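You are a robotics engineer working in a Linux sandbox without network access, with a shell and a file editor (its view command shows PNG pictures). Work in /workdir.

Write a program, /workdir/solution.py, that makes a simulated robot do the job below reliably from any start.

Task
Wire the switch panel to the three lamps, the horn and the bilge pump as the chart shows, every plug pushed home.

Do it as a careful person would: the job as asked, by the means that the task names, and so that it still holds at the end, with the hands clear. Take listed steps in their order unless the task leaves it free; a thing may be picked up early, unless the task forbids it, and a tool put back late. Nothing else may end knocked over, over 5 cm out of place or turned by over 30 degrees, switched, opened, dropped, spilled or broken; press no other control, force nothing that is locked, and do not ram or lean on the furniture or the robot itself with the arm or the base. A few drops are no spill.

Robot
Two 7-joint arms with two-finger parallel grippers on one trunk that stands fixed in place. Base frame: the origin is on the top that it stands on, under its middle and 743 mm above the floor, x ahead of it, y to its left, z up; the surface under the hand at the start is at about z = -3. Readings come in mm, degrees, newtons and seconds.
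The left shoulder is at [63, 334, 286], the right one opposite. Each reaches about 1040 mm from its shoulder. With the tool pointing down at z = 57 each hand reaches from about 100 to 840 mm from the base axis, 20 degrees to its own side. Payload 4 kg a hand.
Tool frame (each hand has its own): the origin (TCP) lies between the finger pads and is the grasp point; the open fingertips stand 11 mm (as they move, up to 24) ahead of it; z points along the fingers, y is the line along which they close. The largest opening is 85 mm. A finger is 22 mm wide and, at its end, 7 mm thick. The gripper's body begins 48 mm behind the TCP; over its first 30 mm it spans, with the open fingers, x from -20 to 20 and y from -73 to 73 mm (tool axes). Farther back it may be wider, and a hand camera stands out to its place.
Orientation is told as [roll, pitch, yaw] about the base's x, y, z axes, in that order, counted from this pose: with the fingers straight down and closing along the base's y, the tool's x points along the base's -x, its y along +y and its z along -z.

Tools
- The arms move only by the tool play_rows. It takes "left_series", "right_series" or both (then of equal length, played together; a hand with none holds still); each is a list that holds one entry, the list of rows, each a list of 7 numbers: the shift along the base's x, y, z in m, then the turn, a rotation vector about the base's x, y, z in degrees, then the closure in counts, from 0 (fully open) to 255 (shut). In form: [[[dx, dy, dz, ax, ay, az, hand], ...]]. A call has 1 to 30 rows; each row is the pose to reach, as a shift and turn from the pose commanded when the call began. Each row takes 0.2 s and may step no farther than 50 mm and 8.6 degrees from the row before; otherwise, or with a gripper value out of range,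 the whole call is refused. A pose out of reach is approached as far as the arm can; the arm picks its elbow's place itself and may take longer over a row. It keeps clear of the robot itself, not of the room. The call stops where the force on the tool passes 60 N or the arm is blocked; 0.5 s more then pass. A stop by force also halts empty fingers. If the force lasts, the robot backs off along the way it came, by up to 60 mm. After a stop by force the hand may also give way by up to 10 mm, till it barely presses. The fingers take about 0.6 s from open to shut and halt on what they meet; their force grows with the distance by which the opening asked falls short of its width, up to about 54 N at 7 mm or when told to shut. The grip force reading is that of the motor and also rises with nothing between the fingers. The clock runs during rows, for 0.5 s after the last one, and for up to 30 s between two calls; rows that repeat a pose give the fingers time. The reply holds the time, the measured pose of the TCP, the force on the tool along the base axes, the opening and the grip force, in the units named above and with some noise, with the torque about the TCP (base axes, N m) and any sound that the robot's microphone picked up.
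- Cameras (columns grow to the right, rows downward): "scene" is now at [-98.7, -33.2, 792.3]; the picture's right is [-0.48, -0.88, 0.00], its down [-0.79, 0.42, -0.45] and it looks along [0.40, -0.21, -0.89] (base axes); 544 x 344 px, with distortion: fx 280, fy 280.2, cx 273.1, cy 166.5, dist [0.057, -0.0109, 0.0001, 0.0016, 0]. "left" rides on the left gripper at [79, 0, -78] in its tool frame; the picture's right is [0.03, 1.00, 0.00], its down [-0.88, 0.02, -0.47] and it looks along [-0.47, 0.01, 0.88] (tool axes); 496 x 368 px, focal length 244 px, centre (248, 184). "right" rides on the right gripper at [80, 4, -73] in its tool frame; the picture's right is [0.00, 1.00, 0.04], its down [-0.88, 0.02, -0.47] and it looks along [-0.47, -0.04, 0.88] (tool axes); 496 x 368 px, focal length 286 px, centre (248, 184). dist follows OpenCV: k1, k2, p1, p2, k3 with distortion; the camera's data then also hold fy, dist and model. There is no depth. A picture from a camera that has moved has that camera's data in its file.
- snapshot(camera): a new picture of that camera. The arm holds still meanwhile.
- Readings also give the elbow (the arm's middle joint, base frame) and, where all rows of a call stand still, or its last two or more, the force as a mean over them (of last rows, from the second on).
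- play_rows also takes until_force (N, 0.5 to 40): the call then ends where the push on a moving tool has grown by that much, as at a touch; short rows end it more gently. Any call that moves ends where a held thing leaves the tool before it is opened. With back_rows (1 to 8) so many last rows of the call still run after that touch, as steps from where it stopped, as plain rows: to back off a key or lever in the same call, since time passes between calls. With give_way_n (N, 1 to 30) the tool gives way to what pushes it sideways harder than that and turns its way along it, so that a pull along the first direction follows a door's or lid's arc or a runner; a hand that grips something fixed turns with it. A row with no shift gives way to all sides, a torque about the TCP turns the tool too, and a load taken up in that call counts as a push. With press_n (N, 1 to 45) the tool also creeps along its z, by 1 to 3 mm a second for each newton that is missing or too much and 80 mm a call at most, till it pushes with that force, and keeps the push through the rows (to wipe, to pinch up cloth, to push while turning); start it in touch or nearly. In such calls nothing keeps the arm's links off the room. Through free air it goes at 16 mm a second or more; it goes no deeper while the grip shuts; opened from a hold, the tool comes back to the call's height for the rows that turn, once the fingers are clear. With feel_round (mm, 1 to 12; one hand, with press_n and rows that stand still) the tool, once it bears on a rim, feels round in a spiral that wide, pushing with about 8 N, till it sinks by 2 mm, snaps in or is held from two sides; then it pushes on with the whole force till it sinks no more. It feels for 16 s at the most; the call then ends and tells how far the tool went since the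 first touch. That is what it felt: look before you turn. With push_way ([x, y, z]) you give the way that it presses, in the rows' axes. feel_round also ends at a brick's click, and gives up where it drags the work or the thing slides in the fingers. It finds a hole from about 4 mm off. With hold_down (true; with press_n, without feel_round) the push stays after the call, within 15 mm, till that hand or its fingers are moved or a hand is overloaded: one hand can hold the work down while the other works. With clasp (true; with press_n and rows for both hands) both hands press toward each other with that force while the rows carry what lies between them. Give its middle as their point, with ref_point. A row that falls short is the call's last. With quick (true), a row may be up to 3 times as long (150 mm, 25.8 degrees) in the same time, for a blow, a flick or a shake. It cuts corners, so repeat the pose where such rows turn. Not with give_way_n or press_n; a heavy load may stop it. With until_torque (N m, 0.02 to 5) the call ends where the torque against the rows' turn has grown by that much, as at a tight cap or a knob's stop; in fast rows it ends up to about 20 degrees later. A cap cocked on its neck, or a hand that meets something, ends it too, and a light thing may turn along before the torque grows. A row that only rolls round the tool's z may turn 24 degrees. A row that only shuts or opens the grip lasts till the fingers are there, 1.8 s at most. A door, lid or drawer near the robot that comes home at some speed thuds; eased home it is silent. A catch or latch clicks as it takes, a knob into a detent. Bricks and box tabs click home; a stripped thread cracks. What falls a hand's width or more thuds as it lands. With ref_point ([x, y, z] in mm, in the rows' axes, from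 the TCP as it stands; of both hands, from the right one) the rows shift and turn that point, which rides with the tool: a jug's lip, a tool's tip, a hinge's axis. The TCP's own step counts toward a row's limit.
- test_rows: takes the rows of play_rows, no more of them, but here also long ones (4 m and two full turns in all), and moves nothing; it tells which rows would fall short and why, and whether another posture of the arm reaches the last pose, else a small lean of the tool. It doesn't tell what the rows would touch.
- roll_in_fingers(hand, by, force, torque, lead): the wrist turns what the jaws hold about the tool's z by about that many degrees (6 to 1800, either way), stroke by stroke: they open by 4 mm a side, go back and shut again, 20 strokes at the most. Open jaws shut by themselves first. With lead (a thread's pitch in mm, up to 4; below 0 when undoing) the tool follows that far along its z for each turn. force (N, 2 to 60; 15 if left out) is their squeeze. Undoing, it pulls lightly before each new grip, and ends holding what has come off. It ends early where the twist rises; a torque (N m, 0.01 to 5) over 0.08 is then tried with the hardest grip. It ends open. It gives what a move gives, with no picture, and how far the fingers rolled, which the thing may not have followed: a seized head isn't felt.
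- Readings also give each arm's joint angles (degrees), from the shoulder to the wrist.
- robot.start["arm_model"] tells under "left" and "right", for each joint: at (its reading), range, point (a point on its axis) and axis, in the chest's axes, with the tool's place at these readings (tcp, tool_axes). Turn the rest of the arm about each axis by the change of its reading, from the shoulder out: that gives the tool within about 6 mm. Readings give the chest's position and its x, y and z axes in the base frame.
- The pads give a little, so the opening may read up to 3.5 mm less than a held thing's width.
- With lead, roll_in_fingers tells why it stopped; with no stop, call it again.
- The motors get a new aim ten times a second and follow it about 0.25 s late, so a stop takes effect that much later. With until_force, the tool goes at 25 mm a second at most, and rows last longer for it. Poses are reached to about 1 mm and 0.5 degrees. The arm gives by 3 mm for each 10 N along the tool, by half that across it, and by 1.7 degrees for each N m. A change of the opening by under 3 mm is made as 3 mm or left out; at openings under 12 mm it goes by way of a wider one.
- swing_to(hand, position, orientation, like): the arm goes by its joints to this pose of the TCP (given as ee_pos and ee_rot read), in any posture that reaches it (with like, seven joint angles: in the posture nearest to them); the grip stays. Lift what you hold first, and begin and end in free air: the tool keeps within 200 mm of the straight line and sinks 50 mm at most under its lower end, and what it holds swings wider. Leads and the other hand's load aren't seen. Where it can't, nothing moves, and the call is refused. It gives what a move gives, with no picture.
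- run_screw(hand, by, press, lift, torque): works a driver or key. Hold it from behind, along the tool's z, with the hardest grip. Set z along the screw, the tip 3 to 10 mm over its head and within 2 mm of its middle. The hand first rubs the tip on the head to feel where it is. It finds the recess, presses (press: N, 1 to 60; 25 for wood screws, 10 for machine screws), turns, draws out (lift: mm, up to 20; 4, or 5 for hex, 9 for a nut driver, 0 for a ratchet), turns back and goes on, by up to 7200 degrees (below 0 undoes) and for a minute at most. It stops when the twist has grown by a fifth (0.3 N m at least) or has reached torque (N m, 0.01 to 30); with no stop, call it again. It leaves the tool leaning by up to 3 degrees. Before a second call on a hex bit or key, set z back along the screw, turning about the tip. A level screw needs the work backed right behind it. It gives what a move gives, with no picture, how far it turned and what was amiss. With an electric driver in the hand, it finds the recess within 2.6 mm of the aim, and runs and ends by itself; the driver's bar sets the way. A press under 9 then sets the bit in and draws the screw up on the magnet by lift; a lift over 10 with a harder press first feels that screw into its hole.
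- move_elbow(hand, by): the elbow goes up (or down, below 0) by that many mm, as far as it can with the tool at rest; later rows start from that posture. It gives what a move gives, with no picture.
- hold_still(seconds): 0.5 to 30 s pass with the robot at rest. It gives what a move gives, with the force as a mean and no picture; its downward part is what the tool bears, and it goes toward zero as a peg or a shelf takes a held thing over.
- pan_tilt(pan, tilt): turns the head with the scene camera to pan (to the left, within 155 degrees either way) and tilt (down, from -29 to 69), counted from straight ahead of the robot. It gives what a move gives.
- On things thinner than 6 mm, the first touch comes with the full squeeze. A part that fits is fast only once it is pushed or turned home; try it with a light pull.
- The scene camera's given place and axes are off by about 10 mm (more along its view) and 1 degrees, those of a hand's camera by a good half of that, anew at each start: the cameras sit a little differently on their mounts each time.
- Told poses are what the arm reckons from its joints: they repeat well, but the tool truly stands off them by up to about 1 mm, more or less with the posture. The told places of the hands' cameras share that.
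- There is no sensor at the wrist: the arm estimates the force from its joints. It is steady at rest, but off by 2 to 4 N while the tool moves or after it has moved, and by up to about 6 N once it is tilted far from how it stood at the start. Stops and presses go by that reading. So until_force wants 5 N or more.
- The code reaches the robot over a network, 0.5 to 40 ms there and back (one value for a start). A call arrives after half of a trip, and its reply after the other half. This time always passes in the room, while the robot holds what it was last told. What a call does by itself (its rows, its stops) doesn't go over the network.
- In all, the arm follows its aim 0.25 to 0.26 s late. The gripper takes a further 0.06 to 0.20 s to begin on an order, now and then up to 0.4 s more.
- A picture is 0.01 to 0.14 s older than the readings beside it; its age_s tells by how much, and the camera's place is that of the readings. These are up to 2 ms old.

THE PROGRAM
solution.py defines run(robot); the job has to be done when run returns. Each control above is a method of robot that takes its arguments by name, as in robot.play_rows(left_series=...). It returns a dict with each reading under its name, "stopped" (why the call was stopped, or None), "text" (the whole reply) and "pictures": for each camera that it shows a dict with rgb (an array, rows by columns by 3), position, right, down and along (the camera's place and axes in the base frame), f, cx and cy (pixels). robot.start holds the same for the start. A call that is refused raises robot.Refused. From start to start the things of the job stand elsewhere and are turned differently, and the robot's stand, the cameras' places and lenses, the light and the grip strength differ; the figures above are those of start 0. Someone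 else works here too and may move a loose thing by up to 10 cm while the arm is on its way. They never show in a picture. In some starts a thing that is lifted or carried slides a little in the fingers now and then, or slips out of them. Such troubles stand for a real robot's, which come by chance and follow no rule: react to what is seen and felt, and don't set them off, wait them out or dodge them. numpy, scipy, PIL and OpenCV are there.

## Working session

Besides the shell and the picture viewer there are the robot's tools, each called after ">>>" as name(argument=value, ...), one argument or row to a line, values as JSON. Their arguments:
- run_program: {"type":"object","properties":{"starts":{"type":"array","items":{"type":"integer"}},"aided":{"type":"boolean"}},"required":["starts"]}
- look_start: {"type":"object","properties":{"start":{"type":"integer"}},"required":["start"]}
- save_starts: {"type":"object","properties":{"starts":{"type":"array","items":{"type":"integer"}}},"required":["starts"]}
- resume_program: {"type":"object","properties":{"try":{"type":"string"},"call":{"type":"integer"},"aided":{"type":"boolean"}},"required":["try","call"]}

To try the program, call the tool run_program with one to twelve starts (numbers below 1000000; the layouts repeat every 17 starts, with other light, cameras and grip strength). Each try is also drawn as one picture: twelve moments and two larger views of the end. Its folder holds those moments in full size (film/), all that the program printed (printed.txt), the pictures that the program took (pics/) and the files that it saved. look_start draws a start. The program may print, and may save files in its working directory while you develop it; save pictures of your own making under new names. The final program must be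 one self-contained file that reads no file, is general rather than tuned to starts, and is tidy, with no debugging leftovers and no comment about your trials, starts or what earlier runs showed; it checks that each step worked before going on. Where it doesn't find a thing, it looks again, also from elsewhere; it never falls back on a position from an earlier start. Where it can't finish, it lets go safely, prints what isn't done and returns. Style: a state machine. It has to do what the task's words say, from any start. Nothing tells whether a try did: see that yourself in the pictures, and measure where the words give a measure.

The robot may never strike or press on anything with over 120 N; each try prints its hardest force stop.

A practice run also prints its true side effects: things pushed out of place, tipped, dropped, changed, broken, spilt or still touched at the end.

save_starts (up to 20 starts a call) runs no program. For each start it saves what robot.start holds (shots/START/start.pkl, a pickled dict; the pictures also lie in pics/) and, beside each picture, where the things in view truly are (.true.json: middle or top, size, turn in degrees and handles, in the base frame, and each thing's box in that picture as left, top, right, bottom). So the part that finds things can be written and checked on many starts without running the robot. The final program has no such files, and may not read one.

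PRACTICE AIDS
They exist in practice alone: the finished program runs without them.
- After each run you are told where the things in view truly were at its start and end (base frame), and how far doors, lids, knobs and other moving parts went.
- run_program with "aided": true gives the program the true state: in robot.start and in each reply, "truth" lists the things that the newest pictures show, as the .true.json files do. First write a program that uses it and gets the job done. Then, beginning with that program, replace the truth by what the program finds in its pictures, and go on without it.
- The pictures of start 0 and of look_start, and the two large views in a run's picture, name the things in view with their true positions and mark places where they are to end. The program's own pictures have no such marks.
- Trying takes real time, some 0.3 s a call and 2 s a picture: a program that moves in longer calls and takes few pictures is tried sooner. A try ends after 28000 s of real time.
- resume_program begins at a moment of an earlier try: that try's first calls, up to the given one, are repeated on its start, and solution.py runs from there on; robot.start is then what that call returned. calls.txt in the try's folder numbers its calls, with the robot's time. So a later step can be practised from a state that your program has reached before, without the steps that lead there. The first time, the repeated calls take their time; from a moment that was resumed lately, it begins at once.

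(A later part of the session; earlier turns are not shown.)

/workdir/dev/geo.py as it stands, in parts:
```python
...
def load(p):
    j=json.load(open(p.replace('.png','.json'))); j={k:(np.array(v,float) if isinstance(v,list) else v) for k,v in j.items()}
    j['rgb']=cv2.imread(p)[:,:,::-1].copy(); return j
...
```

>>> run_program(
  starts=[472155,596374,620808,798664,977403,146971,213816,439891,267852,339610,49415,267328],
)

```text
start 472155: the program ran to its end; ended at 720 s after 455 calls; force stops 0; side effects: none; picture: runs/044_start472155/film.png
truly, at the start (base frame, mm): red lead middle [513.0, 113.0, -1.0]; red plug middle [592.0, 59.0, 1.0], turned -144.0 degrees; red plug middle [567.0, 27.0, 3.0], turned -156.0 degrees; yellow lead middle [783.0, 232.0, -3.0]; yellow plug middle [743.0, 149.0, 1.0], turned 130.0 degrees; yellow plug middle [682.0, 168.0, 1.0], turned 132.0 degrees; white lead middle [297.0, 83.0, -2.0]; white plug middle [395.0, 33.0, 1.0], turned -131.0 degrees; white plug middle [346.0, -11.0, 1.0], turned -129.0 degrees; brown lead middle [210.0, 84.0, -3.0]; brown plug middle [258.0, -9.0, 1.0], turned -169.0 degrees; brown plug middle [193.0, -26.0, 1.0], turned -180.0 degrees; green lead middle [457.0, 86.0, -2.0]; green plug middle [502.0, -9.0, 1.0], turned -153.0 degrees; green plug middle [435.0, -19.0, 1.0], turned 178.0 degrees; wiring chart middle [551.0, -272.0, 155.0], turned -174.0 degrees
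truly, at the end (base frame, mm): red lead middle [658.0, 49.0, 23.0]; red plug middle [814.0, 2.0, 31.0], turned -170.0 degrees; red plug middle [541.0, -26.0, 31.0], turned -173.0 degrees; yellow lead middle [600.0, 67.0, 20.0]; yellow plug middle [726.0, -7.0, 31.0], turned -174.0 degrees; yellow plug middle [493.0, -30.0, 31.0], turned -176.0 degrees; white lead middle [518.0, 61.0, 19.0]; white plug middle [636.0, -17.0, 31.0], turned -174.0 degrees; white plug middle [442.0, -36.0, 31.0], turned -174.0 degrees; brown lead middle [310.0, 49.0, 11.0]; brown plug middle [393.0, -41.0, 31.0], turned -174.0 degrees; brown plug middle [249.0, -56.0, 31.0], turned -175.0 degrees; green lead middle [252.0, 8.0, 17.0]; green plug middle [343.0, -46.0, 32.0], turned -174.0 degrees; green plug middle [154.0, -65.0, 31.0], turned -174.0 degrees; wiring chart middle [551.0, -272.0, 155.0], turned -174.0 degrees
All five leads are wired.

start 596374: the program ran to its end; ended at 888 s after 549 calls; force stops 0; side effects: none; picture: runs/044_start596374/film.png
truly, at the start (base frame, mm): red lead middle [513.0, 114.0, -1.0]; red plug middle [592.0, 59.0, 1.0], turned -144.0 degrees; red plug middle [566.0, 26.0, 3.0], turned -158.0 degrees; yellow lead middle [784.0, 232.0, -3.0]; yellow plug middle [744.0, 151.0, 1.0], turned 129.0 degrees; yellow plug middle [682.0, 168.0, 1.0], turned 132.0 degrees; white lead middle [297.0, 83.0, -2.0]; white plug middle [395.0, 33.0, 1.0], turned -131.0 degrees; white plug middle [347.0, -11.0, 1.0], turned -129.0 degrees; brown lead middle [212.0, 84.0, -3.0]; brown plug middle [257.0, -9.0, 1.0], turned -170.0 degrees; brown plug middle [192.0, -25.0, 1.0], turned 178.0 degrees; green lead middle [457.0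, 86.0, -2.0]; green plug middle [503.0, -9.0, 1.0], turned -152.0 degrees; green plug middle [431.0, -21.0, 1.0], turned 176.0 degrees; wiring chart middle [551.0, -272.0, 155.0], turned -174.0 degrees
truly, at the end (base frame, mm): red lead middle [671.0, 57.0, 18.0]; red plug middle [815.0, 1.0, 31.0], turned -173.0 degrees; red plug middle [542.0, -26.0, 31.0], turned -175.0 degrees; yellow lead middle [601.0, 65.0, 15.0]; yellow plug middle [726.0, -8.0, 31.0], turned -174.0 degrees; yellow plug middle [492.0, -31.0, 31.0], turned -175.0 degrees; white lead middle [532.0, 66.0, 14.0]; white plug middle [636.0, -17.0, 31.0], turned -174.0 degrees; white plug middle [443.0, -36.0, 31.0], turned -174.0 degrees; brown lead middle [310.0, 49.0, 12.0]; brown plug middle [393.0, -41.0, 31.0], turned -174.0 degrees; brown plug middle [249.0, -56.0, 31.0], turned -175.0 degrees; green lead middle [247.0, 35.0, 22.0]; green plug middle [343.0, -46.0, 32.0], turned 94.0 degrees; green plug middle [154.0, -65.0, 31.0], turned -175.0 degrees; wiring chart middle [551.0, -272.0, 155.0], turned -174.0 degrees
All five leads are wired.

start 620808: the program ran to its end; ended at 1759 s after 1222 calls; force stops 1, the hardest at 60 N; side effects: none; picture: runs/044_start620808/film.png
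truly, at the start (base frame, mm): red lead middle [727.0, 118.0, -6.0]; red plug middle [719.0, 10.0, -2.0], turned 148.0 degrees; red plug middle [680.0, 39.0, -2.0], turned 138.0 degrees; yellow lead middle [825.0, 286.0, -6.0]; yellow plug middle [826.0, 171.0, -2.0], turned 168.0 degrees; yellow plug middle [738.0, 218.0, -2.0], turned 144.0 degrees; white lead middle [293.0, 75.0, -6.0]; white plug middle [395.0, 68.0, -2.0], turned -111.0 degrees; white plug middle [360.0, -28.0, -2.0], turned -127.0 degrees; brown lead middle [179.0, 122.0, -6.0]; brown plug middle [228.0, 22.0, -2.0], turned -166.0 degrees; brown plug middle [142.0, 17.0, -2.0], turned 176.0 degrees; green lead middle [517.0, 134.0, -6.0]; green plug middle [626.0, 72.0, -2.0], turned -134.0 degrees; green plug middle [490.0, 16.0, -2.0], turned -177.0 degrees; wiring chart middle [577.0, -254.0, 132.0], turned -170.0 degrees
truly, at the end (base frame, mm): red lead middle [715.0, 69.0, 14.0]; red plug middle [862.0, 16.0, 28.0], turned -172.0 degrees; red plug middle [587.0, -16.0, 27.0], turned -175.0 degrees; yellow lead middle [647.0, 75.0, 13.0]; yellow plug middle [774.0, 6.0, 27.0], turned -173.0 degrees; yellow plug middle [539.0, -22.0, 27.0], turned -174.0 degrees; white lead middle [582.0, 75.0, 9.0]; white plug middle [684.0, -5.0, 27.0], turned -173.0 degrees; white plug middle [491.0, -27.0, 28.0], turned -175.0 degrees; brown lead middle [351.0, 55.0, 10.0]; brown plug middle [443.0, -30.0, 29.0], turned -173.0 degrees; brown plug middle [297.0, -49.0, 27.0], turned -173.0 degrees; green lead middle [303.0, 37.0, 16.0]; green plug middle [395.0, -38.0, 27.0], turned -173.0 degrees; green plug middle [203.0, -60.0, 27.0], turned -175.0 degrees; wiring chart middle [577.0, -254.0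, 132.0], turned -170.0 degrees
Not wired: brown. Last setback: the brown plug did not snap home.

start 798664: the program ran to its end; ended at 787 s after 498 calls; force stops 0; side effects: none; picture: runs/044_start798664/film.png
truly, at the start (base frame, mm): red lead middle [644.0, 226.0, -4.0]; red plug middle [720.0, 143.0, 0.0], turned -163.0 degrees; red plug middle [584.0, 111.0, 0.0], turned 165.0 degrees; yellow lead middle [752.0, 263.0, -4.0]; yellow plug middle [804.0, 191.0, 0.0], turned -159.0 degrees; yellow plug middle [759.0, 144.0, 0.0], turned -169.0 degrees; white lead middle [340.0, 106.0, -4.0]; white plug middle [404.0, 4.0, 0.0], turned -158.0 degrees; white plug middle [331.0, 14.0, 0.0], turned -158.0 degrees; brown lead middle [211.0, 114.0, -4.0]; brown plug middle [250.0, 8.0, 0.0], turned -172.0 degrees; brown plug middle [195.0, 17.0, 0.0], turned -170.0 degrees; green lead middle [413.0, 192.0, -4.0]; green plug middle [510.0, 125.0, 0.0], turned -138.0 degrees; green plug middle [454.0, 113.0, 0.0], turned -126.0 degrees; wiring chart middle [605.0, -220.0, 142.0], turned -167.0 degrees
truly, at the end (base frame, mm): red lead middle [693.0, 128.0, 16.0]; red plug middle [846.0, 96.0, 29.0], turned -163.0 degrees; red plug middle [575.0, 26.0, 29.0], turned -166.0 degrees; yellow lead middle [624.0, 124.0, 12.0]; yellow plug middle [759.0, 74.0, 29.0], turned -164.0 degrees; yellow plug middle [530.0, 14.0, 29.0], turned -166.0 degrees; white lead middle [555.0, 116.0, 11.0]; white plug middle [672.0, 52.0, 29.0], turned -164.0 degrees; white plug middle [484.0, 3.0, 29.0], turned -165.0 degrees; brown lead middle [342.0, 65.0, 11.0]; brown plug middle [438.0, -10.0, 29.0], turned -164.0 degrees; brown plug middle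 [295.0, -47.0, 29.0], turned -166.0 degrees; green lead middle [276.0, 43.0, 14.0]; green plug middle [393.0, -22.0, 29.0], turned -165.0 degrees; green plug middle [204.0, -71.0, 29.0], turned -166.0 degrees; wiring chart middle [605.0, -220.0, 142.0], turned -167.0 degrees
All five leads are wired.

start 977403: the program ran to its end; ended at 1035 s after 619 calls; force stops 0; side effects: none; picture: runs/044_start977403/film.png
truly, at the start (base frame, mm): red lead middle [169.0, 20.0, -5.0]; red plug middle [232.0, 113.0, -1.0], turned -52.0 degrees; red plug middle [263.0, 55.0, -1.0], turned -41.0 degrees; yellow lead middle [238.0, 119.0, -6.0]; yellow plug middle [325.0, 181.0, -1.0], turned -72.0 degrees; yellow plug middle [345.0, 120.0, -1.0], turned -72.0 degrees; white lead middle [269.0, -135.0, -4.0]; white plug middle [380.0, -114.0, -1.0], turned -93.0 degrees; white plug middle [360.0, -182.0, -1.0], turned -98.0 degrees; brown lead middle [292.0, -318.0, -6.0]; brown plug middle [398.0, -306.0, -1.0], turned -92.0 degrees; brown plug middle [387.0, -337.0, -1.0], turned -85.0 degrees; green lead middle [266.0, -101.0, -4.0]; green plug middle [318.0, -12.0, -1.0], turned -51.0 degrees; green plug middle [368.0, -57.0, -1.0], turned -51.0 degrees; wiring chart middle [655.0, 50.0, 156.0], turned -72.0 degrees
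truly, at the end (base frame, mm): red lead middle [286.0, 174.0, 17.0]; red plug middle [318.0, 327.0, 28.0], turned -75.0 degrees; red plug middle [389.0, 57.0, 28.0], turned -76.0 degrees; yellow lead middle [292.0, 104.0, 10.0]; yellow plug middle [341.0, 240.0, 28.0], turned -75.0 degrees; yellow plug middle [401.0, 11.0, 28.0], turned -76.0 degrees; white lead middle [323.0, 34.0, 19.0]; white plug middle [364.0, 152.0, 28.0], turned -74.0 degrees; white plug middle [413.0, -36.0, 28.0], turned -75.0 degrees; brown lead middle [350.0, -177.0, 9.0]; brown plug middle [425.0, -82.0, 28.0], turned -75.0 degrees; brown plug middle [462.0, -224.0, 28.0], turned -76.0 degrees; green lead middle [372.0, -245.0, 13.0]; green plug middle [437.0, -128.0, 28.0], turned -75.0 degrees; green plug middle [486.0, -316.0, 28.0], turned -76.0 degrees
All five leads are wired.

start 146971: the program ran to its end; ended at 736 s after 483 calls; force stops 0; side effects: none; picture: runs/044_start146971/film.png
truly, at the start (base frame, mm): red lead middle [200.0, -15.0, -2.0]; red plug middle [307.0, 15.0, 0.0], turned -95.0 degrees; red plug middle [288.0, -37.0, 0.0], turned -65.0 degrees; yellow lead middle [186.0, 167.0, -5.0]; yellow plug middle [290.0, 178.0, 0.0], turned -95.0 degrees; yellow plug middle [282.0, 114.0, 0.0], turned -104.0 degrees; white lead middle [210.0, -160.0, -5.0]; white plug middle [335.0, -172.0, 0.0], turned -104.0 degrees; white plug middle [256.0, -256.0, 0.0], turned -133.0 degrees; brown lead middle [167.0, -453.0, -5.0]; brown plug middle [194.0, -347.0, 0.0], turned -27.0 degrees; brown plug middle [234.0, -375.0, 0.0], turned -25.0 degrees; green lead middle [209.0, -47.0, -2.0]; green plug middle [297.0, -111.0, 0.0], turned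 -135.0 degrees; green plug middle [261.0, -119.0, 0.0], turned -158.0 degrees; wiring chart middle [639.0, -162.0, 153.0], turned -101.0 degrees
truly, at the end (base frame, mm): red lead middle [338.0, 59.0, 15.0]; red plug middle [433.0, 183.0, 30.0], turned -99.0 degrees; red plug middle [379.0, -87.0, 30.0], turned -100.0 degrees; yellow lead middle [310.0, -3.0, 11.0]; yellow plug middle [416.0, 95.0, 30.0], turned -101.0 degrees; yellow plug middle [369.0, -135.0, 30.0], turned -103.0 degrees; white lead middle [289.0, -71.0, 10.0]; white plug middle [398.0, 7.0, 30.0], turned -101.0 degrees; white plug middle [360.0, -184.0, 30.0], turned -102.0 degrees; brown lead middle [239.0, -284.0, 11.0]; brown plug middle [350.0, -233.0, 29.0], turned -101.0 degrees; brown plug middle [321.0, -375.0, 30.0], turned -102.0 degrees; green lead middle [229.0, -356.0, 15.0]; green plug middle [340.0, -282.0, 30.0], turned -101.0 degrees; green plug middle [302.0, -469.0, 29.0], turned -102.0 degrees
All five leads are wired.

start 213816: the program ran to its end; ended at 945 s after 602 calls; force stops 0; side effects: none; picture: runs/044_start213816/film.png
truly, at the start (base frame, mm): red lead middle [275.0, 178.0, 0.0]; red plug middle [361.0, 149.0, 2.0], turned -133.0 degrees; red plug middle [347.0, 85.0, 2.0], turned -128.0 degrees; yellow lead middle [292.0, 272.0, -1.0]; yellow plug middle [394.0, 303.0, 2.0], turned -94.0 degrees; yellow plug middle [392.0, 237.0, 2.0], turned -89.0 degrees; white lead middle [252.0, -54.0, -1.0]; white plug middle [358.0, -103.0, 2.0], turned -126.0 degrees; white plug middle [305.0, -129.0, 2.0], turned -121.0 degrees; brown lead middle [242.0, -189.0, -2.0]; brown plug middle [339.0, -242.0, 2.0], turned -143.0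 degrees; brown plug middle [269.0, -297.0, 2.0], turned -143.0 degrees; green lead middle [242.0, -23.0, -1.0]; green plug middle [317.0, 42.0, 2.0], turned -73.0 degrees; green plug middle [357.0, -18.0, 2.0], turned -72.0 degrees; wiring chart middle [677.0, -85.0, 141.0], turned -103.0 degrees
truly, at the end (base frame, mm): red lead middle [411.0, 196.0, 14.0]; red plug middle [501.0, 323.0, 30.0], turned -99.0 degrees; red plug middle [452.0, 46.0, 30.0], turned -100.0 degrees; yellow lead middle [382.0, 132.0, 23.0]; yellow plug middle [486.0, 235.0, 31.0], turned -100.0 degrees; yellow plug middle [444.0, 0.0, 30.0], turned -101.0 degrees; white lead middle [363.0, 66.0, 13.0]; white plug middle [469.0, 146.0, 30.0], turned -90.0 degrees; white plug middle [435.0, -45.0, 30.0], turned -101.0 degrees; brown lead middle [319.0, -148.0, 12.0]; brown plug middle [427.0, -91.0, 30.0], turned -100.0 degrees; brown plug middle [401.0, -238.0, 30.0], turned -100.0 degrees; green lead middle [312.0, -218.0, 15.0]; green plug middle [419.0, -137.0, 31.0], turned -100.0 degrees; green plug middle [384.0, -331.0, 30.0], turned -101.0 degrees
All five leads are wired.

start 439891: the program ran to its end; ended at 977 s after 598 calls; force stops 0; side effects: none; picture: runs/044_start439891/film.png
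truly, at the start (base frame, mm): red lead middle [198.0, 122.0, -4.0]; red plug middle [300.0, 146.0, -1.0], turned -88.0 degrees; red plug middle [298.0, 101.0, -1.0], turned -88.0 degrees; yellow lead middle [245.0, 267.0, -5.0]; yellow plug middle [361.0, 263.0, -1.0], turned -111.0 degrees; yellow plug middle [322.0, 209.0, -1.0], turned -99.0 degrees; white lead middle [158.0, -158.0, -5.0]; white plug middle [253.0, -149.0, -1.0], turned -110.0 degrees; white plug middle [255.0, -191.0, -1.0], turned -107.0 degrees; brown lead middle [196.0, -226.0, -3.0]; brown plug middle [311.0, -255.0, -1.0], turned -112.0 degrees; brown plug middle [265.0, -273.0, -1.0], turned -102.0 degrees; green lead middle [219.0, 56.0, -5.0]; green plug middle [346.0, 75.0, -1.0], turned -105.0 degrees; green plug middle [269.0, -50.0, -1.0], turned -140.0 degrees; wiring chart middle [624.0, -26.0, 139.0], turned -101.0 degrees
truly, at the end (base frame, mm): red lead middle [336.0, 192.0, 18.0]; red plug middle [427.0, 320.0, 28.0], turned -97.0 degrees; red plug middle [385.0, 44.0, 28.0], turned -99.0 degrees; yellow lead middle [313.0, 127.0, 11.0]; yellow plug middle [413.0, 231.0, 28.0], turned -98.0 degrees; yellow plug middle [378.0, -2.0, 28.0], turned -101.0 degrees; white lead middle [316.0, 50.0, 12.0]; white plug middle [400.0, 142.0, 27.0], turned -97.0 degrees; white plug middle [370.0, -51.0, 28.0], turned -98.0 degrees; brown lead middle [263.0, -158.0, 19.0]; brown plug middle [363.0, -97.0, 28.0], turned -99.0 degrees; brown plug middle [341.0, -243.0, 28.0], turned -99.0 degrees; green lead middle [251.0, -233.0, 10.0]; green plug middle [356.0, -144.0, 28.0], turned -98.0 degrees; green plug middle [327.0, -337.0, 28.0], turned -99.0 degrees
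All five leads are wired.

start 267852: the program ran to its end; ended at 840 s after 524 calls; force stops 0; side effects: none; picture: runs/044_start267852/film.png
truly, at the start (base frame, mm): red lead middle [217.0, 86.0, 3.0]; red plug middle [299.0, 67.0, 5.0], turned -109.0 degrees; red plug middle [323.0, 83.0, 6.0], turned -107.0 degrees; yellow lead middle [232.0, 151.0, 2.0]; yellow plug middle [301.0, 214.0, 5.0], turned -68.0 degrees; yellow plug middle [326.0, 198.0, 5.0], turned -47.0 degrees; white lead middle [270.0, -247.0, 0.0]; white plug middle [337.0, -158.0, 5.0], turned -52.0 degrees; white plug middle [377.0, -232.0, 5.0], turned -66.0 degrees; brown lead middle [236.0, -377.0, 0.0]; brown plug middle [321.0, -316.0, 5.0], turned -73.0 degrees; brown plug middle [339.0, -363.0, 5.0], turned -66.0 degrees; green lead middle [271.0, -64.0, 0.0]; green plug middle [373.0, -19.0, 5.0], turned -82.0 degrees; green plug middle [373.0, -103.0, 5.0], turned -95.0 degrees; wiring chart middle [653.0, -86.0, 141.0], turned -88.0 degrees
truly, at the end (base frame, mm): red lead middle [333.0, 94.0, 22.0]; red plug middle [396.0, -42.0, 34.0], turned -91.0 degrees; red plug middle [394.0, 238.0, 33.0], turned -87.0 degrees; yellow lead middle [313.0, 28.0, 19.0]; yellow plug middle [395.0, 148.0, 34.0], turned -89.0 degrees; yellow plug middle [397.0, -89.0, 34.0], turned -91.0 degrees; white lead middle [305.0, -39.0, 18.0]; white plug middle [396.0, 58.0, 34.0], turned -89.0 degrees; white plug middle [397.0, -136.0, 34.0], turned -91.0 degrees; brown lead middle [301.0, -258.0, 15.0]; brown plug middle [397.0, -184.0, 33.0], turned -89.0 degrees; brown plug middle [399.0, -331.0, 34.0], turned -90.0 degrees; green lead middle [330.0,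 -322.0, 22.0]; green plug middle [398.0, -230.0, 34.0], turned -90.0 degrees; green plug middle [399.0, -426.0, 34.0], turned -90.0 degrees
All five leads are wired.

start 339610: the program ran to its end; ended at 753 s after 493 calls; force stops 0; side effects: none; picture: runs/044_start339610/film.png
truly, at the start (base frame, mm): red lead middle [287.0, 215.0, 2.0]; red plug middle [383.0, 262.0, 7.0], turned -81.0 degrees; red plug middle [393.0, 198.0, 7.0], turned -81.0 degrees; yellow lead middle [181.0, 335.0, 2.0]; yellow plug middle [286.0, 364.0, 7.0], turned -94.0 degrees; yellow plug middle [277.0, 303.0, 7.0], turned -77.0 degrees; white lead middle [262.0, -69.0, 2.0]; white plug middle [359.0, -15.0, 7.0], turned -70.0 degrees; white plug middle [360.0, -62.0, 7.0], turned -66.0 degrees; brown lead middle [224.0, -210.0, 2.0]; brown plug middle [343.0, -187.0, 7.0], turned -90.0 degrees; brown plug middle [304.0, -271.0, 7.0], turned -106.0 degrees; green lead middle [235.0, 104.0, 2.0]; green plug middle [356.0, 121.0, 7.0], turned -92.0 degrees; green plug middle [306.0, 33.0, 7.0], turned -121.0 degrees; wiring chart middle [654.0, 102.0, 148.0], turned -90.0 degrees
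truly, at the end (base frame, mm): red lead middle [349.0, 280.0, 23.0]; red plug middle [420.0, 418.0, 36.0], turned -90.0 degrees; red plug middle [418.0, 140.0, 36.0], turned -91.0 degrees; yellow lead middle [335.0, 211.0, 22.0]; yellow plug middle [420.0, 328.0, 36.0], turned -90.0 degrees; yellow plug middle [418.0, 92.0, 36.0], turned -91.0 degrees; white lead middle [327.0, 142.0, 17.0]; white plug middle [419.0, 238.0, 36.0], turned -90.0 degrees; white plug middle [417.0, 44.0, 36.0], turned -91.0 degrees; brown lead middle [320.0, -80.0, 17.0]; brown plug middle [417.0, -5.0, 36.0], turned -90.0 degrees; brown plug middle [416.0, -151.0, 36.0], turned -91.0 degrees; green lead middle [324.0, -151.0, 20.0]; green plug middle [417.0, -53.0, 36.0], turned -90.0 degrees; green plug middle [416.0, -246.0, 36.0], turned -92.0 degrees
All five leads are wired.

start 49415: the program ran to its end; ended at 886 s after 539 calls; force stops 0; side effects: none; picture: runs/044_start49415/film.png
truly, at the start (base frame, mm): red lead middle [208.0, 39.0, 0.0]; red plug middle [238.0, 147.0, 4.0], turned -44.0 degrees; red plug middle [343.0, 32.0, 4.0], turned -89.0 degrees; yellow lead middle [188.0, 216.0, 0.0]; yellow plug middle [277.0, 284.0, 4.0], turned -74.0 degrees; yellow plug middle [295.0, 147.0, 4.0], turned -117.0 degrees; white lead middle [259.0, -162.0, 0.0]; white plug middle [366.0, -177.0, 4.0], turned -111.0 degrees; white plug middle [334.0, -239.0, 4.0], turned -124.0 degrees; brown lead middle [255.0, -386.0, 0.0]; brown plug middle [317.0, -305.0, 4.0], turned -66.0 degrees; brown plug middle [382.0, -400.0, 4.0], turned -84.0 degrees; green lead middle [242.0, -65.0, 0.0]; green plug middle [332.0, -55.0, 4.0], turned -114.0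 degrees; green plug middle [350.0, -102.0, 4.0], turned -94.0 degrees; wiring chart middle [638.0, -8.0, 148.0], turned -86.0 degrees
truly, at the end (base frame, mm): red lead middle [304.0, 140.0, 20.0]; red plug middle [363.0, 284.0, 33.0], turned -87.0 degrees; red plug middle [379.0, 3.0, 33.0], turned -87.0 degrees; yellow lead middle [291.0, 71.0, 19.0]; yellow plug middle [368.0, 194.0, 33.0], turned -86.0 degrees; yellow plug middle [381.0, -43.0, 33.0], turned -89.0 degrees; white lead middle [288.0, 3.0, 15.0]; white plug middle [373.0, 104.0, 33.0], turned -86.0 degrees; white plug middle [384.0, -90.0, 33.0], turned -87.0 degrees; brown lead middle [295.0, -216.0, 15.0]; brown plug middle [387.0, -137.0, 33.0], turned -86.0 degrees; brown plug middle [395.0, -285.0, 33.0], turned -87.0 degrees; green lead middle [304.0, -288.0, 18.0]; green plug middle [390.0, -184.0, 33.0], turned -87.0 degrees; green plug middle [401.0, -380.0, 33.0], turned -87.0 degrees
All five leads are wired.

start 267328: the program ran to its end; ended at 795 s after 492 calls; force stops 0; side effects: none; picture: runs/044_start267328/film.png
truly, at the start (base frame, mm): red lead middle [139.0, 136.0, -5.0]; red plug middle [265.0, 147.0, 0.0], turned -97.0 degrees; red plug middle [184.0, 21.0, 0.0], turned -141.0 degrees; yellow lead middle [272.0, 64.0, -5.0]; yellow plug middle [351.0, 148.0, 0.0], turned -50.0 degrees; yellow plug middle [370.0, 77.0, 0.0], turned -60.0 degrees; white lead middle [158.0, -172.0, -5.0]; white plug middle [267.0, -137.0, 0.0], turned -88.0 degrees; white plug middle [255.0, -214.0, 0.0], turned -85.0 degrees; brown lead middle [266.0, -315.0, -4.0]; brown plug middle [331.0, -236.0, 0.0], turned -62.0 degrees; brown plug middle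 [384.0, -306.0, 0.0], turned -87.0 degrees; green lead middle [263.0, 18.0, -2.0]; green plug middle [370.0, 8.0, 0.0], turned -103.0 degrees; green plug middle [353.0, -29.0, 0.0], turned -99.0 degrees; wiring chart middle [638.0, -38.0, 146.0], turned -85.0 degrees
truly, at the end (base frame, mm): red lead middle [304.0, 146.0, 18.0]; red plug middle [370.0, 287.0, 30.0], turned -87.0 degrees; red plug middle [383.0, 12.0, 30.0], turned -88.0 degrees; yellow lead middle [296.0, 76.0, 10.0]; yellow plug middle [373.0, 197.0, 29.0], turned -87.0 degrees; yellow plug middle [385.0, -37.0, 30.0], turned -89.0 degrees; white lead middle [291.0, 8.0, 13.0]; white plug middle [379.0, 107.0, 30.0], turned -87.0 degrees; white plug middle [388.0, -87.0, 30.0], turned -87.0 degrees; brown lead middle [297.0, -218.0, 13.0]; brown plug middle [390.0, -137.0, 30.0], turned -87.0 degrees; brown plug middle [397.0, -282.0, 30.0], turned -88.0 degrees; green lead middle [304.0, -286.0, 11.0]; green plug middle [392.0, -186.0, 30.0], turned -87.0 degrees; green plug middle [402.0, -377.0, 30.0], turned -87.0 degrees
All five leads are wired.
```

```bash
cd /workdir && mkdir -p old/v12 && cp -r src old/v12/; cat runs/044_*/log.txt | grep '^ TEXT' | cut -d' ' -f4- | sed 's/[-0-9.]\+/N/g' | cut -c1-110 | sort | uniq -c | sort -rn | head; grep -E 'MOVE|TROUBLE|way left' runs/044_start620808/log.txt | cut -c1-120 | awk '/way left/{printf " |%s", substr($0,10); next}{printf "\n%s",$0}'
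```

```text
      7 left hand out of reach, approached as far as the arm can: row N
      6 right hand out of reach, approached as far as the arm can: row N

 MOVE 3.9 l g(-101,146,8 h40 p0 L0.90) w15 a-4 g29 r0 p0 c0.7 -> g(-206,148,8 h45 p0 L0.00) | under 0.03 {}
 MOVE 1.7 l r(-62,197,8 h-48 p0 L0.89) w15 a-4 g29 r0 p0 c0.7 -> 0 | 9.7 {} | 3.0 snap
 MOVE -4.0 l r(-51,205,8 h22 p0 L0.88) w15 a-4 g29 r0 p0 c0.7 -> 5 | 9.8 {} | 2.9 snap
 MOVE 3.9 l g(-96,26,8 h5 p0 L0.87) w15 a-4 g29 r0 p0 c0.6 -> g(-206,28,8 h0 p0 L0.00) | under 0.16 {}
 MOVE 0.6 l w(-124,-83,8 h63 p0 L0.93) w15 a-4 g29 r0 p0 c0.6 -> 7 | 7.7 {} | 0.9 snap
 MOVE -5.4 l w(-157,-8,8 h-59 p1 L0.87) w15 a-4 g29 r0 p1 c0.6 -> 2 | 8.3 {} | 1.2 snap
 MOVE 0.5 l b(-96,-256,8 h8 p0 L0.89) w15 a-4 g29 r0 p0 c0.5 -> 3 | 9.2 {} | 6.2  | 5.7  | 5.5  | 6.1 
TROUBLE the brown plug did not snap home | under 0.16 {}
 MOVE 1.6 l g(-196,85,8 h19 p0 L0.87) w15 a-4 g29 r0 p0 c0.6 -> 9 | 9.8 {} | 2.9 snap
 MOVE -5.5 l g(-178,-99,8 h79 p0 L0.91) w15 a-4 g29 r0 p0 c0.5 -> 4 | 8.9 {} | 1.7 snap
 MOVE 0.7 l y(-234,275,8 h-45 p0 L0.89) w15 a-4 g29 r0 p0 c0.7 -> 1 | 10.5 {} | 2.9 snap
 MOVE -4.6 l y(-159,240,8 h83 p0 L0.89) w15 a-4 g29 r0 p0 c0.7 -> 6 | 8.4 {} | 1.8 snap
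 MOVE 4.8 l b(-186,-225,8 h25 p0 L0.90) w15 a-15 g27 r0 p0 c1.6 -> b(-142,-356,8 h15 p0 L0.00) | under 0.10 {}
 MOVE 1.5 l b(-181,-216,8 h51 p0 L0.92) w15 a-4 g29 r0 p0 c1.5 -> 3 | 9.8 {} | 3.0 snap
 MOVE -5.0 l b(-143,-251,8 h-58 p0 L0.85) w15 a-4 g29 r0 p0 c1.0 -> 8
TROUBLE the cord holds the plug back
 MOVE 9.0 l b(-14,-48,37 h0 p0 L0.00) w15 a-4 g27 r0 p0 c0.0 -> b(-206,212,8 h0 p0 L0.00) | under 0.09 {}
 MOVE 2.6 l b(-176,130,8 h14 p0 L0.86) w15 a-4 g29 r0 p0 c2.6 -> 8 | 8.9 {} | 2.0 snap
 MOVE -3.4 l b(-165,-10,8 h38 p0 L0.87) w15 a-4 g29 r0 p0 c2.6 -> 3 | 8.0 {} | 5.2  | 4.6  | 4.2  | 5.1 
TROUBLE the brown plug did not snap home
 MOVE -5.4 l b(-20,-47,28 h0 p0 L0.84) w15 a-4 g29 r0 p0 c6.6 -> 3 | 2.4  | 1.3  | 0.4  | 2.2 
TROUBLE the brown plug did not snap home
 MOVE -3.1 l b(-21,-47,39 h1 p0 L0.83) w15 a-8 g29 r0 p0 c8.9 -> 3 | 5.1  | 4.7  | 4.3  | 4.7 
TROUBLE the brown plug did not snap home
 MOVE 9.5 l b(-106,-71,10 h23 p0 L0.00) w7 a0 g21 r0 p0 c0.6 -> b(-157,-119,10 h23 p0 L0.00)
 MOVE -3.3 l b(-21,-49,36 h5 p0 L0.85) w15 a-4 g27 r0 p0 c8.7 -> 3 | 5.8  | 5.5  | 5.1  | 5.4 
TROUBLE the brown plug did not snap home
 MOVE 1.1 l b(-19,-48,36 h0 p0 L0.83) w15 a0 g25 r0 p0 c13.1 -> 3 | 4.5  | 4.3  | 3.4  | 3.9 
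TROUBLE the brown plug did not snap home
 MOVE 3.1 l b(-20,-47,38 h1 p-2 L0.81) w15 a-0 g25 r0 p-2 c15.1 -> 3 | 4.1  | 3.6  | 3.3  | 4.0 
TROUBLE the brown plug did not snap home
 MOVE 5.3 l b(-20,-48,40 h0 p-4 L0.85) w15 a-12 g29 r0 p-10 c17.3 -> 3 | 5.9  | 5.7  | 5.5  | 5.7 
TROUBLE the brown plug did not snap home
 MOVE 5.1 l b(-74,-55,6 h23 p0 L0.00) w7 a0 g21 r0 p0 c1.6 -> b(-224,-64,6 h23 p0 L0.00)
 MOVE 6.4 l b(-21,-47,39 h1 p0 L0.83) w15 a-8 g29 r0 p0 c18.4 -> 3 | 5.2  | 4.7  | 4.2  | 4.5 
TROUBLE the brown plug did not snap home
 MOVE 8.7 l b(-142,-85,2 h39 p0 L0.00) w7 a0 g21 r0 p0 c2.6 -> b(-202,-206,2 h39 p0 L0.00)
 MOVE 7.1 l b(-20,-49,37 h8 p-8 L0.82) w15 a-8 g29 r0 p-12 c19.1 -> 3 | 4.2  | 3.4  | 2.8  | 3.3 
TROUBLE the brown plug did not snap home
```

```bash
cd /workdir && cat dev/mv.py | head -20; python3 dev/mv.py 044_start620808 7 | cut -c1-175 | tail -62
```

```text
import sys,re
# dev/mv.py RUN N [FROMSTATE] : compact calls of the N-th move
t=open(f'runs/{sys.argv[1]}/log.txt').read().split(' MOVE')[int(sys.argv[2])]
if len(sys.argv)>3: t=t[t.index(sys.argv[3]):]
t=t.split('SURVEY')[0] if len(sys.argv)<5 else t
t=re.sub(r"play_ | q [-\d,]+ sw -?\d+|[\[\]',]","",t) if len(sys.argv)<5 else re.sub(r"play_ |[\[\]']","",t)
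print(re.sub(' +',' ',t))
 #272 t440.5 l 441.1 -20.3 44.5 0.1 0.5 -83.4 F 0.3 5.8 0.9 g 15.3 
 way left 9.2 {}
PUSH
 #273 t441.4 l 441.3 -21.3 44.9 -0.2 0.3 -83.3 F -1.6 11.7 2.6 g 15.3 
 #274 t442.3 l 441.7 -22.5 44.8 0.0 0.4 -83.8 F -3.2 17.3 3.8 g 15.3 
 #275 t443.2 l 441.5 -22.9 44.9 0.0 0.7 -83.2 F -5.7 23.9 5.1 g 15.3 
 #276 t444.1 l 441.7 -23.0 44.9 -0.1 0.8 -83.6 F -5.5 26.7 3.1 g 15.3 
 #277 t445.0 l 441.7 -23.2 45.2 0.3 1.1 -83.5 F -5.6 26.3 1.3 g 15.3 
 #278 t445.9 l 441.7 -23.2 44.9 0.3 0.6 -83.6 F -5.4 26.4 2.2 g 15.3 
 #279 t446.9 l 441.7 -23.3 45.0 0.1 0.7 -83.4 F -5.6 27.0 0.1 g 15.3 
 #280 t448.3 l 441.9 -23.5 45.3 -0.1 1.2 -83.7 F 1.4 0.2 1.0 g 15.3 stopped in row 2 (left hand): the arm was blocked; the commanded pose is now the measured one 
 #281 t449.2 l 441.9 -23.4 45.2 -0.1 1.1 -83.7 F 1.8 -1.6 1.2 g 15.3 
 way left 6.2 
 #282 t450.5 l 441.6 -21.7 42.1 0.0 -4.9 -83.6 F 0.8 0.6 0.3 g 15.3 
 #283 t451.4 l 441.7 -21.8 42.3 -0.1 -4.6 -83.7 F -2.1 8.2 4.2 g 15.3 
 #284 t452.3 l 441.5 -21.9 42.4 -0.1 -4.3 -83.4 F -5.4 17.1 5.6 g 15.3 
 #285 t453.2 l 441.5 -21.9 42.3 -0.1 -4.5 -83.4 F -5.9 22.9 3.6 g 15.3 
 #286 t454.1 l 441.5 -22.0 42.5 -0.2 -4.1 -83.3 F -6.9 27.5 3.9 g 15.3 
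 #287 t455.0 l 441.5 -22.0 42.3 0.2 -4.4 -83.5 F -6.3 27.2 3.9 g 15.3 
 #288 t455.9 l 441.5 -22.2 42.6 0.1 -3.9 -83.3 F -6.0 27.0 2.9 g 15.3 
 #289 t456.9 l 441.6 -22.2 42.5 0.4 -4.1 -83.6 F -6.1 26.7 2.9 g 15.3 
 #290 t458.2 l 441.6 -22.2 42.5 0.2 -4.2 -83.6 F 1.6 0.8 1.5 g 15.3 stopped in row 2 (left hand): the arm was blocked; the commanded pose is now the measured one 
 #291 t459.2 l 441.6 -22.2 42.4 0.1 -4.3 -83.6 F 2.0 0.1 1.8 g 15.3 
 way left 5.7 
 #292 t461.1 move_ l 441.7 -22.2 42.4 0.1 -4.3 -83.6 F 1.7 0.5 1.7 g 15.3 
 #293 t462.4 l 441.4 -20.6 39.6 0.2 -10.0 -83.7 F 1.7 0.0 1.0 g 15.3 
 #294 t463.4 l 441.4 -20.6 39.7 -0.4 -9.9 -83.2 F -0.9 7.1 3.7 g 15.3 
 #295 t464.3 l 441.5 -20.7 39.9 -0.2 -9.3 -83.5 F -3.4 15.9 5.8 g 15.3 
 #296 t465.2 l 441.3 -20.7 39.8 0.3 -9.5 -83.4 F -3.7 20.8 6.0 g 15.3 
 #297 t466.2 l 441.4 -20.7 39.9 -0.5 -9.4 -83.2 F -5.3 25.6 4.4 g 15.3 
 #298 t467.1 l 441.3 -20.8 39.9 0.0 -9.4 -83.2 F -3.5 26.6 3.4 g 15.3 
 #299 t468.0 l 441.5 -20.9 40.1 -0.1 -8.9 -83.6 F -2.6 26.8 4.6 g 15.3 
 #300 t468.9 l 441.5 -20.8 40.1 0.1 -9.1 -83.6 F -0.5 26.6 2.1 g 15.3 
 #301 t470.3 l 441.5 -20.8 40.1 -0.1 -9.1 -83.7 F 1.6 -0.8 0.8 g 15.3 stopped in row 2 (left hand): the arm was blocked; the commanded pose is now the measured one 
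 #302 t471.2 l 441.5 -20.8 40.0 -0.1 -9.2 -83.6 F 1.9 -1.4 1.2 g 15.3 
 way left 5.5 
 #303 t472.6 l 442.0 -24.4 46.6 -0.1 4.5 -83.4 F -0.2 1.6 0.4 g 15.3 
 #304 t473.5 l 442.0 -24.7 47.0 -0.1 5.4 -83.4 F -3.8 9.0 4.7 g 15.3 
 #305 t474.4 l 442.1 -24.8 47.1 0.0 5.6 -83.6 F -4.7 15.8 5.6 g 15.3 
 #306 t475.4 l 441.9 -24.9 47.4 0.0 5.8 -83.4 F -4.1 20.6 3.5 g 15.3 
 #307 t476.3 l 442.0 -24.9 47.3 -0.3 5.6 -83.4 F -4.6 27.1 4.8 g 15.3 
 #308 t477.2 l 442.0 -25.0 47.4 -0.1 5.9 -83.4 F -3.9 27.3 4.0 g 15.3 
 #309 t478.1 l 441.9 -25.0 47.3 0.2 5.7 -83.4 F -2.5 28.1 0.3 g 15.3 
 #310 t479.0 l 441.9 -25.1 47.3 -0.1 5.6 -83.2 F -1.2 28.5 0.2 g 15.3 
 #311 t480.4 l 442.0 -25.2 47.4 -0.1 5.9 -83.5 F 1.2 -0.3 -0.1 g 15.3 stopped in row 2 (left hand): the arm was blocked; the commanded pose is now the measured one 
 #312 t481.3 l 442.0 -25.1 47.3 -0.1 5.8 -83.5 F 1.3 -1.2 -0.4 g 15.3 
 way left 6.1 
TROUBLE the brown plug did not snap home
RECOVER
LAY_DOWN
 #313 t483.6 l 439.0 1.3 47.3 -0.1 5.9 -83.5 F 0.1 0.8 0.2 g 15.3 until_force 
 #314 t486.3 l 439.3 1.5 73.4 -0.1 5.9 -83.4 F -0.6 -1.4 -0.9 g 15.3 until_force 
 #315 t492.9 l 378.2 44.9 73.1 -0.3 4.4 -83.4 F 1.5 -0.3 1.0 g 15.3 until_force 
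 #316 t494.5 move_ l 378.1 44.9 73.4 0.1 4.2 -83.4 F 1.9 -2.7 1.8 g 15.3 
 #317 t501.0 l 316.4 87.7 73.4 -0.1 2.2 -83.5 F -0.7 0.2 -0.8 g 15.3 until_force 
 #318 t507.5 l 256.0 131.0 72.7 0.1 0.6 -83.5 F 0.7 0.4 -1.0 g 15.3 until_force 
 #319 t509.4 l 241.5 141.4 72.8 0.1 0.1 -83.5 F 2.2 0.1 0.1 g 15.3 until_force 
 way left under 0.16 {}
 #321 t513.0 l 240.5 141.1 37.4 0.0 0.1 -83.5 F 0.7 -0.8 1.4 g 15.3 until_force 
 #322 t514.1 l 241.5 141.3 37.3 0.0 0.1 -83.5 F 0.6 -0.9 0.4 g 23.9 
 #323 t516.9 l 241.0 140.9 95.8 0.1 0.1 -83.4 F 1.5 -0.8 -0.1 g 23.9 until_force 
```

```bash
cd /workdir && grep -E '#(272|279|291|292|293|300|310) ' runs/044_start620808/log.txt | cut -c1-160; grep -h "force on the tool\|60 N" runs/044_start620808/log.txt | cut -c1-220; python3 - <<'EOF'
import pickle,numpy as np
np.set_printoptions(precision=2,suppress=True)
s=pickle.load(open('/workdir/shots/0/start.pkl','rb'))
for h in ('left','right'):
    m=s['arm_model'][h]
    for k in m: print(h,k,np.array(m[k]).round(2).tolist())
print([k for k in s])
EOF
```

```text
   #272 t440.5 play_ l [441.1, -20.3, 44.5] [0.1, 0.5, -83.4] F [0.3, 5.8, 0.9] g 15.3 q 9,69,-70,88,-112,-73,-7 sw 63   
   #279 t446.9 play_ l [441.7, -23.3, 45.0] [0.1, 0.7, -83.4] F [-5.6, 27.0, 0.1] g 15.3 q 9,69,-71,88,-112,-73,-7 sw 63   
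   #291 t459.2 play_ l [441.6, -22.2, 42.4] [0.1, -4.3, -83.6] F [2.0, 0.1, 1.8] g 15.3 q 5,69,-73,93,-109,-69,-9 sw 65   
   #292 t461.1 move_ l [441.7, -22.2, 42.4] [0.1, -4.3, -83.6] F [1.7, 0.5, 1.7] g 15.3 q 18,51,-38,93,-141,-45,11 sw 30   
   #293 t462.4 play_ l [441.4, -20.6, 39.6] [0.2, -10.0, -83.7] F [1.7, 0.0, 1.0] g 15.3 q 14,50,-39,98,-139,-37,11 sw 30   
   #300 t468.9 play_ l [441.5, -20.8, 40.1] [0.1, -9.1, -83.6] F [-0.5, 26.6, 2.1] g 15.3 q 14,51,-40,97,-139,-38,10 sw 31   
   #310 t479.0 play_ l [441.9, -25.1, 47.3] [-0.1, 5.6, -83.2] F [-1.2, 28.5, 0.2] g 15.3 q 24,54,-37,83,-141,-60,10 sw 31   
   #531 t855.2 play_ l [230.4, 71.8, 29.1] [0.1, 0.2, -141.9] F [1.1, -1.4, 1.3] g 14.8 q 16,50,-60,130,-108,-45,13 sw 43 ['until_force'] stopped in row 1 (left hand): the force on the tool passed its limit at 60 N (the 
   #535 t863.2 play_ l [280.0, 15.8, 71.3] [-0.8, -0.1, -87.2] F [-1.7, -2.7, -0.7] g 14.8 q 18,44,-54,115,-130,-47,-14 sw 36 ['until_force'] stopped in row 1 (left hand): the force on the tool changed by as much as was 
   #536 t864.0 play_ l [280.0, 15.6, 71.2] [-0.9, 0.0, -87.6] F [-10.0, -5.7, 1.0] g 14.8 q 18,44,-54,115,-130,-47,-14 sw 37 ['until_force'] stopped in row 1 (left hand): the force on the tool changed by as much as was a
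   #670 t1076.8 play_ l [441.9, -24.3, 45.1] [0.0, 1.8, -83.9] F [-1.3, 0.7, 0.0] g 15.3 q 21,54,-40,87,-139,-55,9 sw 32 ['until_force'] stopped in row 4 (left hand): the force on the tool changed by as much as was asked
   #730 t1149.0 play_ l [442.3, -27.7, 40.6] [0.5, 1.5, -83.8] F [2.1, -1.5, 0.4] g 15.3 q 22,54,-39,87,-139,-54,8 sw 32 ['until_force'] stopped in row 5 (left hand): the force on the tool changed by as much as was asked
   #790 t1221.0 play_ l [441.5, -21.2, 45.4] [0.2, 2.4, -83.6] F [0.3, -2.1, -0.4] g 15.3 q 22,53,-38,87,-140,-55,9 sw 31 ['until_force'] stopped in row 4 (left hand): the force on the tool changed by as much as was aske
   #809 t1249.6 play_ l [399.8, 57.7, 27.3] [0.2, -0.7, -59.8] F [0.4, -4.3, 1.3] g 2.0 q 6,53,-50,108,-123,-47,-28 sw 39 ['until_force'] stopped in row 2 (left hand): the force on the tool changed by as much as was aske
   #869 t1318.8 play_ l [441.8, -24.1, 45.9] [0.5, 1.9, -83.7] F [1.3, -1.8, -0.4] g 15.3 q 22,53,-38,87,-140,-55,9 sw 31 ['until_force'] stopped in row 4 (left hand): the force on the tool changed by as much as was aske
   #930 t1392.5 play_ l [442.7, -29.4, 44.3] [0.4, 1.0, -83.9] F [2.0, -0.8, 0.9] g 15.3 q 22,53,-38,87,-140,-53,10 sw 31 ['until_force'] stopped in row 4 (left hand): the force on the tool changed by as much as was aske
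   #991 t1465.0 play_ l [442.5, -29.4, 44.9] [0.3, 1.1, -84.0] F [2.1, -0.1, -1.7] g 15.3 q 21,53,-39,87,-140,-54,9 sw 32 ['until_force'] stopped in row 4 (left hand): the force on the tool changed by as much as was aske
   #1051 t1536.2 play_ l [440.7, -15.2, 48.1] [0.4, -1.5, -83.6] F [-0.4, 0.7, 0.8] g 15.3 q 18,51,-40,92,-139,-50,9 sw 32 ['until_force'] stopped in row 4 (left hand): the force on the tool changed by as much as was ask
   #1070 t1564.2 play_ l [430.9, 26.2, 20.1] [0.0, -0.2, -60.3] F [0.4, -5.0, -1.9] g 2.8 q 9,58,-52,98,-123,-53,-24 sw 42 ['until_force'] stopped in row 1 (left hand): the force on the tool changed by as much as was ask
   #1129 t1634.1 play_ l [441.5, -21.5, 45.9] [0.2, 2.6, -83.5] F [1.7, -0.4, -0.2] g 15.3 q 21,53,-39,87,-140,-56,9 sw 32 ['until_force'] stopped in row 4 (left hand): the force on the tool changed by as much as was ask
   #1148 t1666.0 play_ l [378.1, 87.6, 22.5] [0.0, -1.2, -45.1] F [1.7, -3.5, -0.8] g 2.0 q 4,51,-50,115,-119,-43,-47 sw 37 ['until_force'] stopped in row 2 (left hand): the force on the tool changed by as much as was as
   #1208 t1736.6 play_ l [441.6, -21.7, 44.0] [0.0, -2.2, -83.5] F [0.5, -0.7, 0.2] g 15.3 q 17,53,-41,91,-138,-50,8 sw 33 ['until_force'] stopped in row 4 (left hand): the force on the tool changed by as much as was ask
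left at [39.4, 30.08, -1.38, 53.54, 0.69, 96.32, 139.47]
left range [[-175.0, 175.0], [-126.0, 126.0], [-175.0, 175.0], [2.0, 145.0], [-175.0, 175.0], [-117.0, 117.0], [-175.0, 175.0]]
left point [[60.0, 330.0, -128.3], [63.4, 334.2, 0.0], [148.9, 272.2, 182.1], [226.3, 200.4, 364.2], [379.6, 61.0, 387.5], [459.5, -7.5, 399.3], [459.5, -7.8, 231.8]]
left axis [[0.0, 0.0, -1.0], [0.63, 0.77, 0.0], [0.39, -0.32, 0.87], [0.65, 0.76, -0.01], [0.76, -0.65, 0.11], [0.65, 0.76, -0.0], [0.0, -0.0, -1.0]]Traceback (most recent call last):
  File "<stdin>", line 6, in <module>
numpy._core._exceptions._UFuncOutputCastingError: Cannot cast ufunc 'multiply' output from dtype('float64') to dtype('bool') with casting rule 'same_kind'
```

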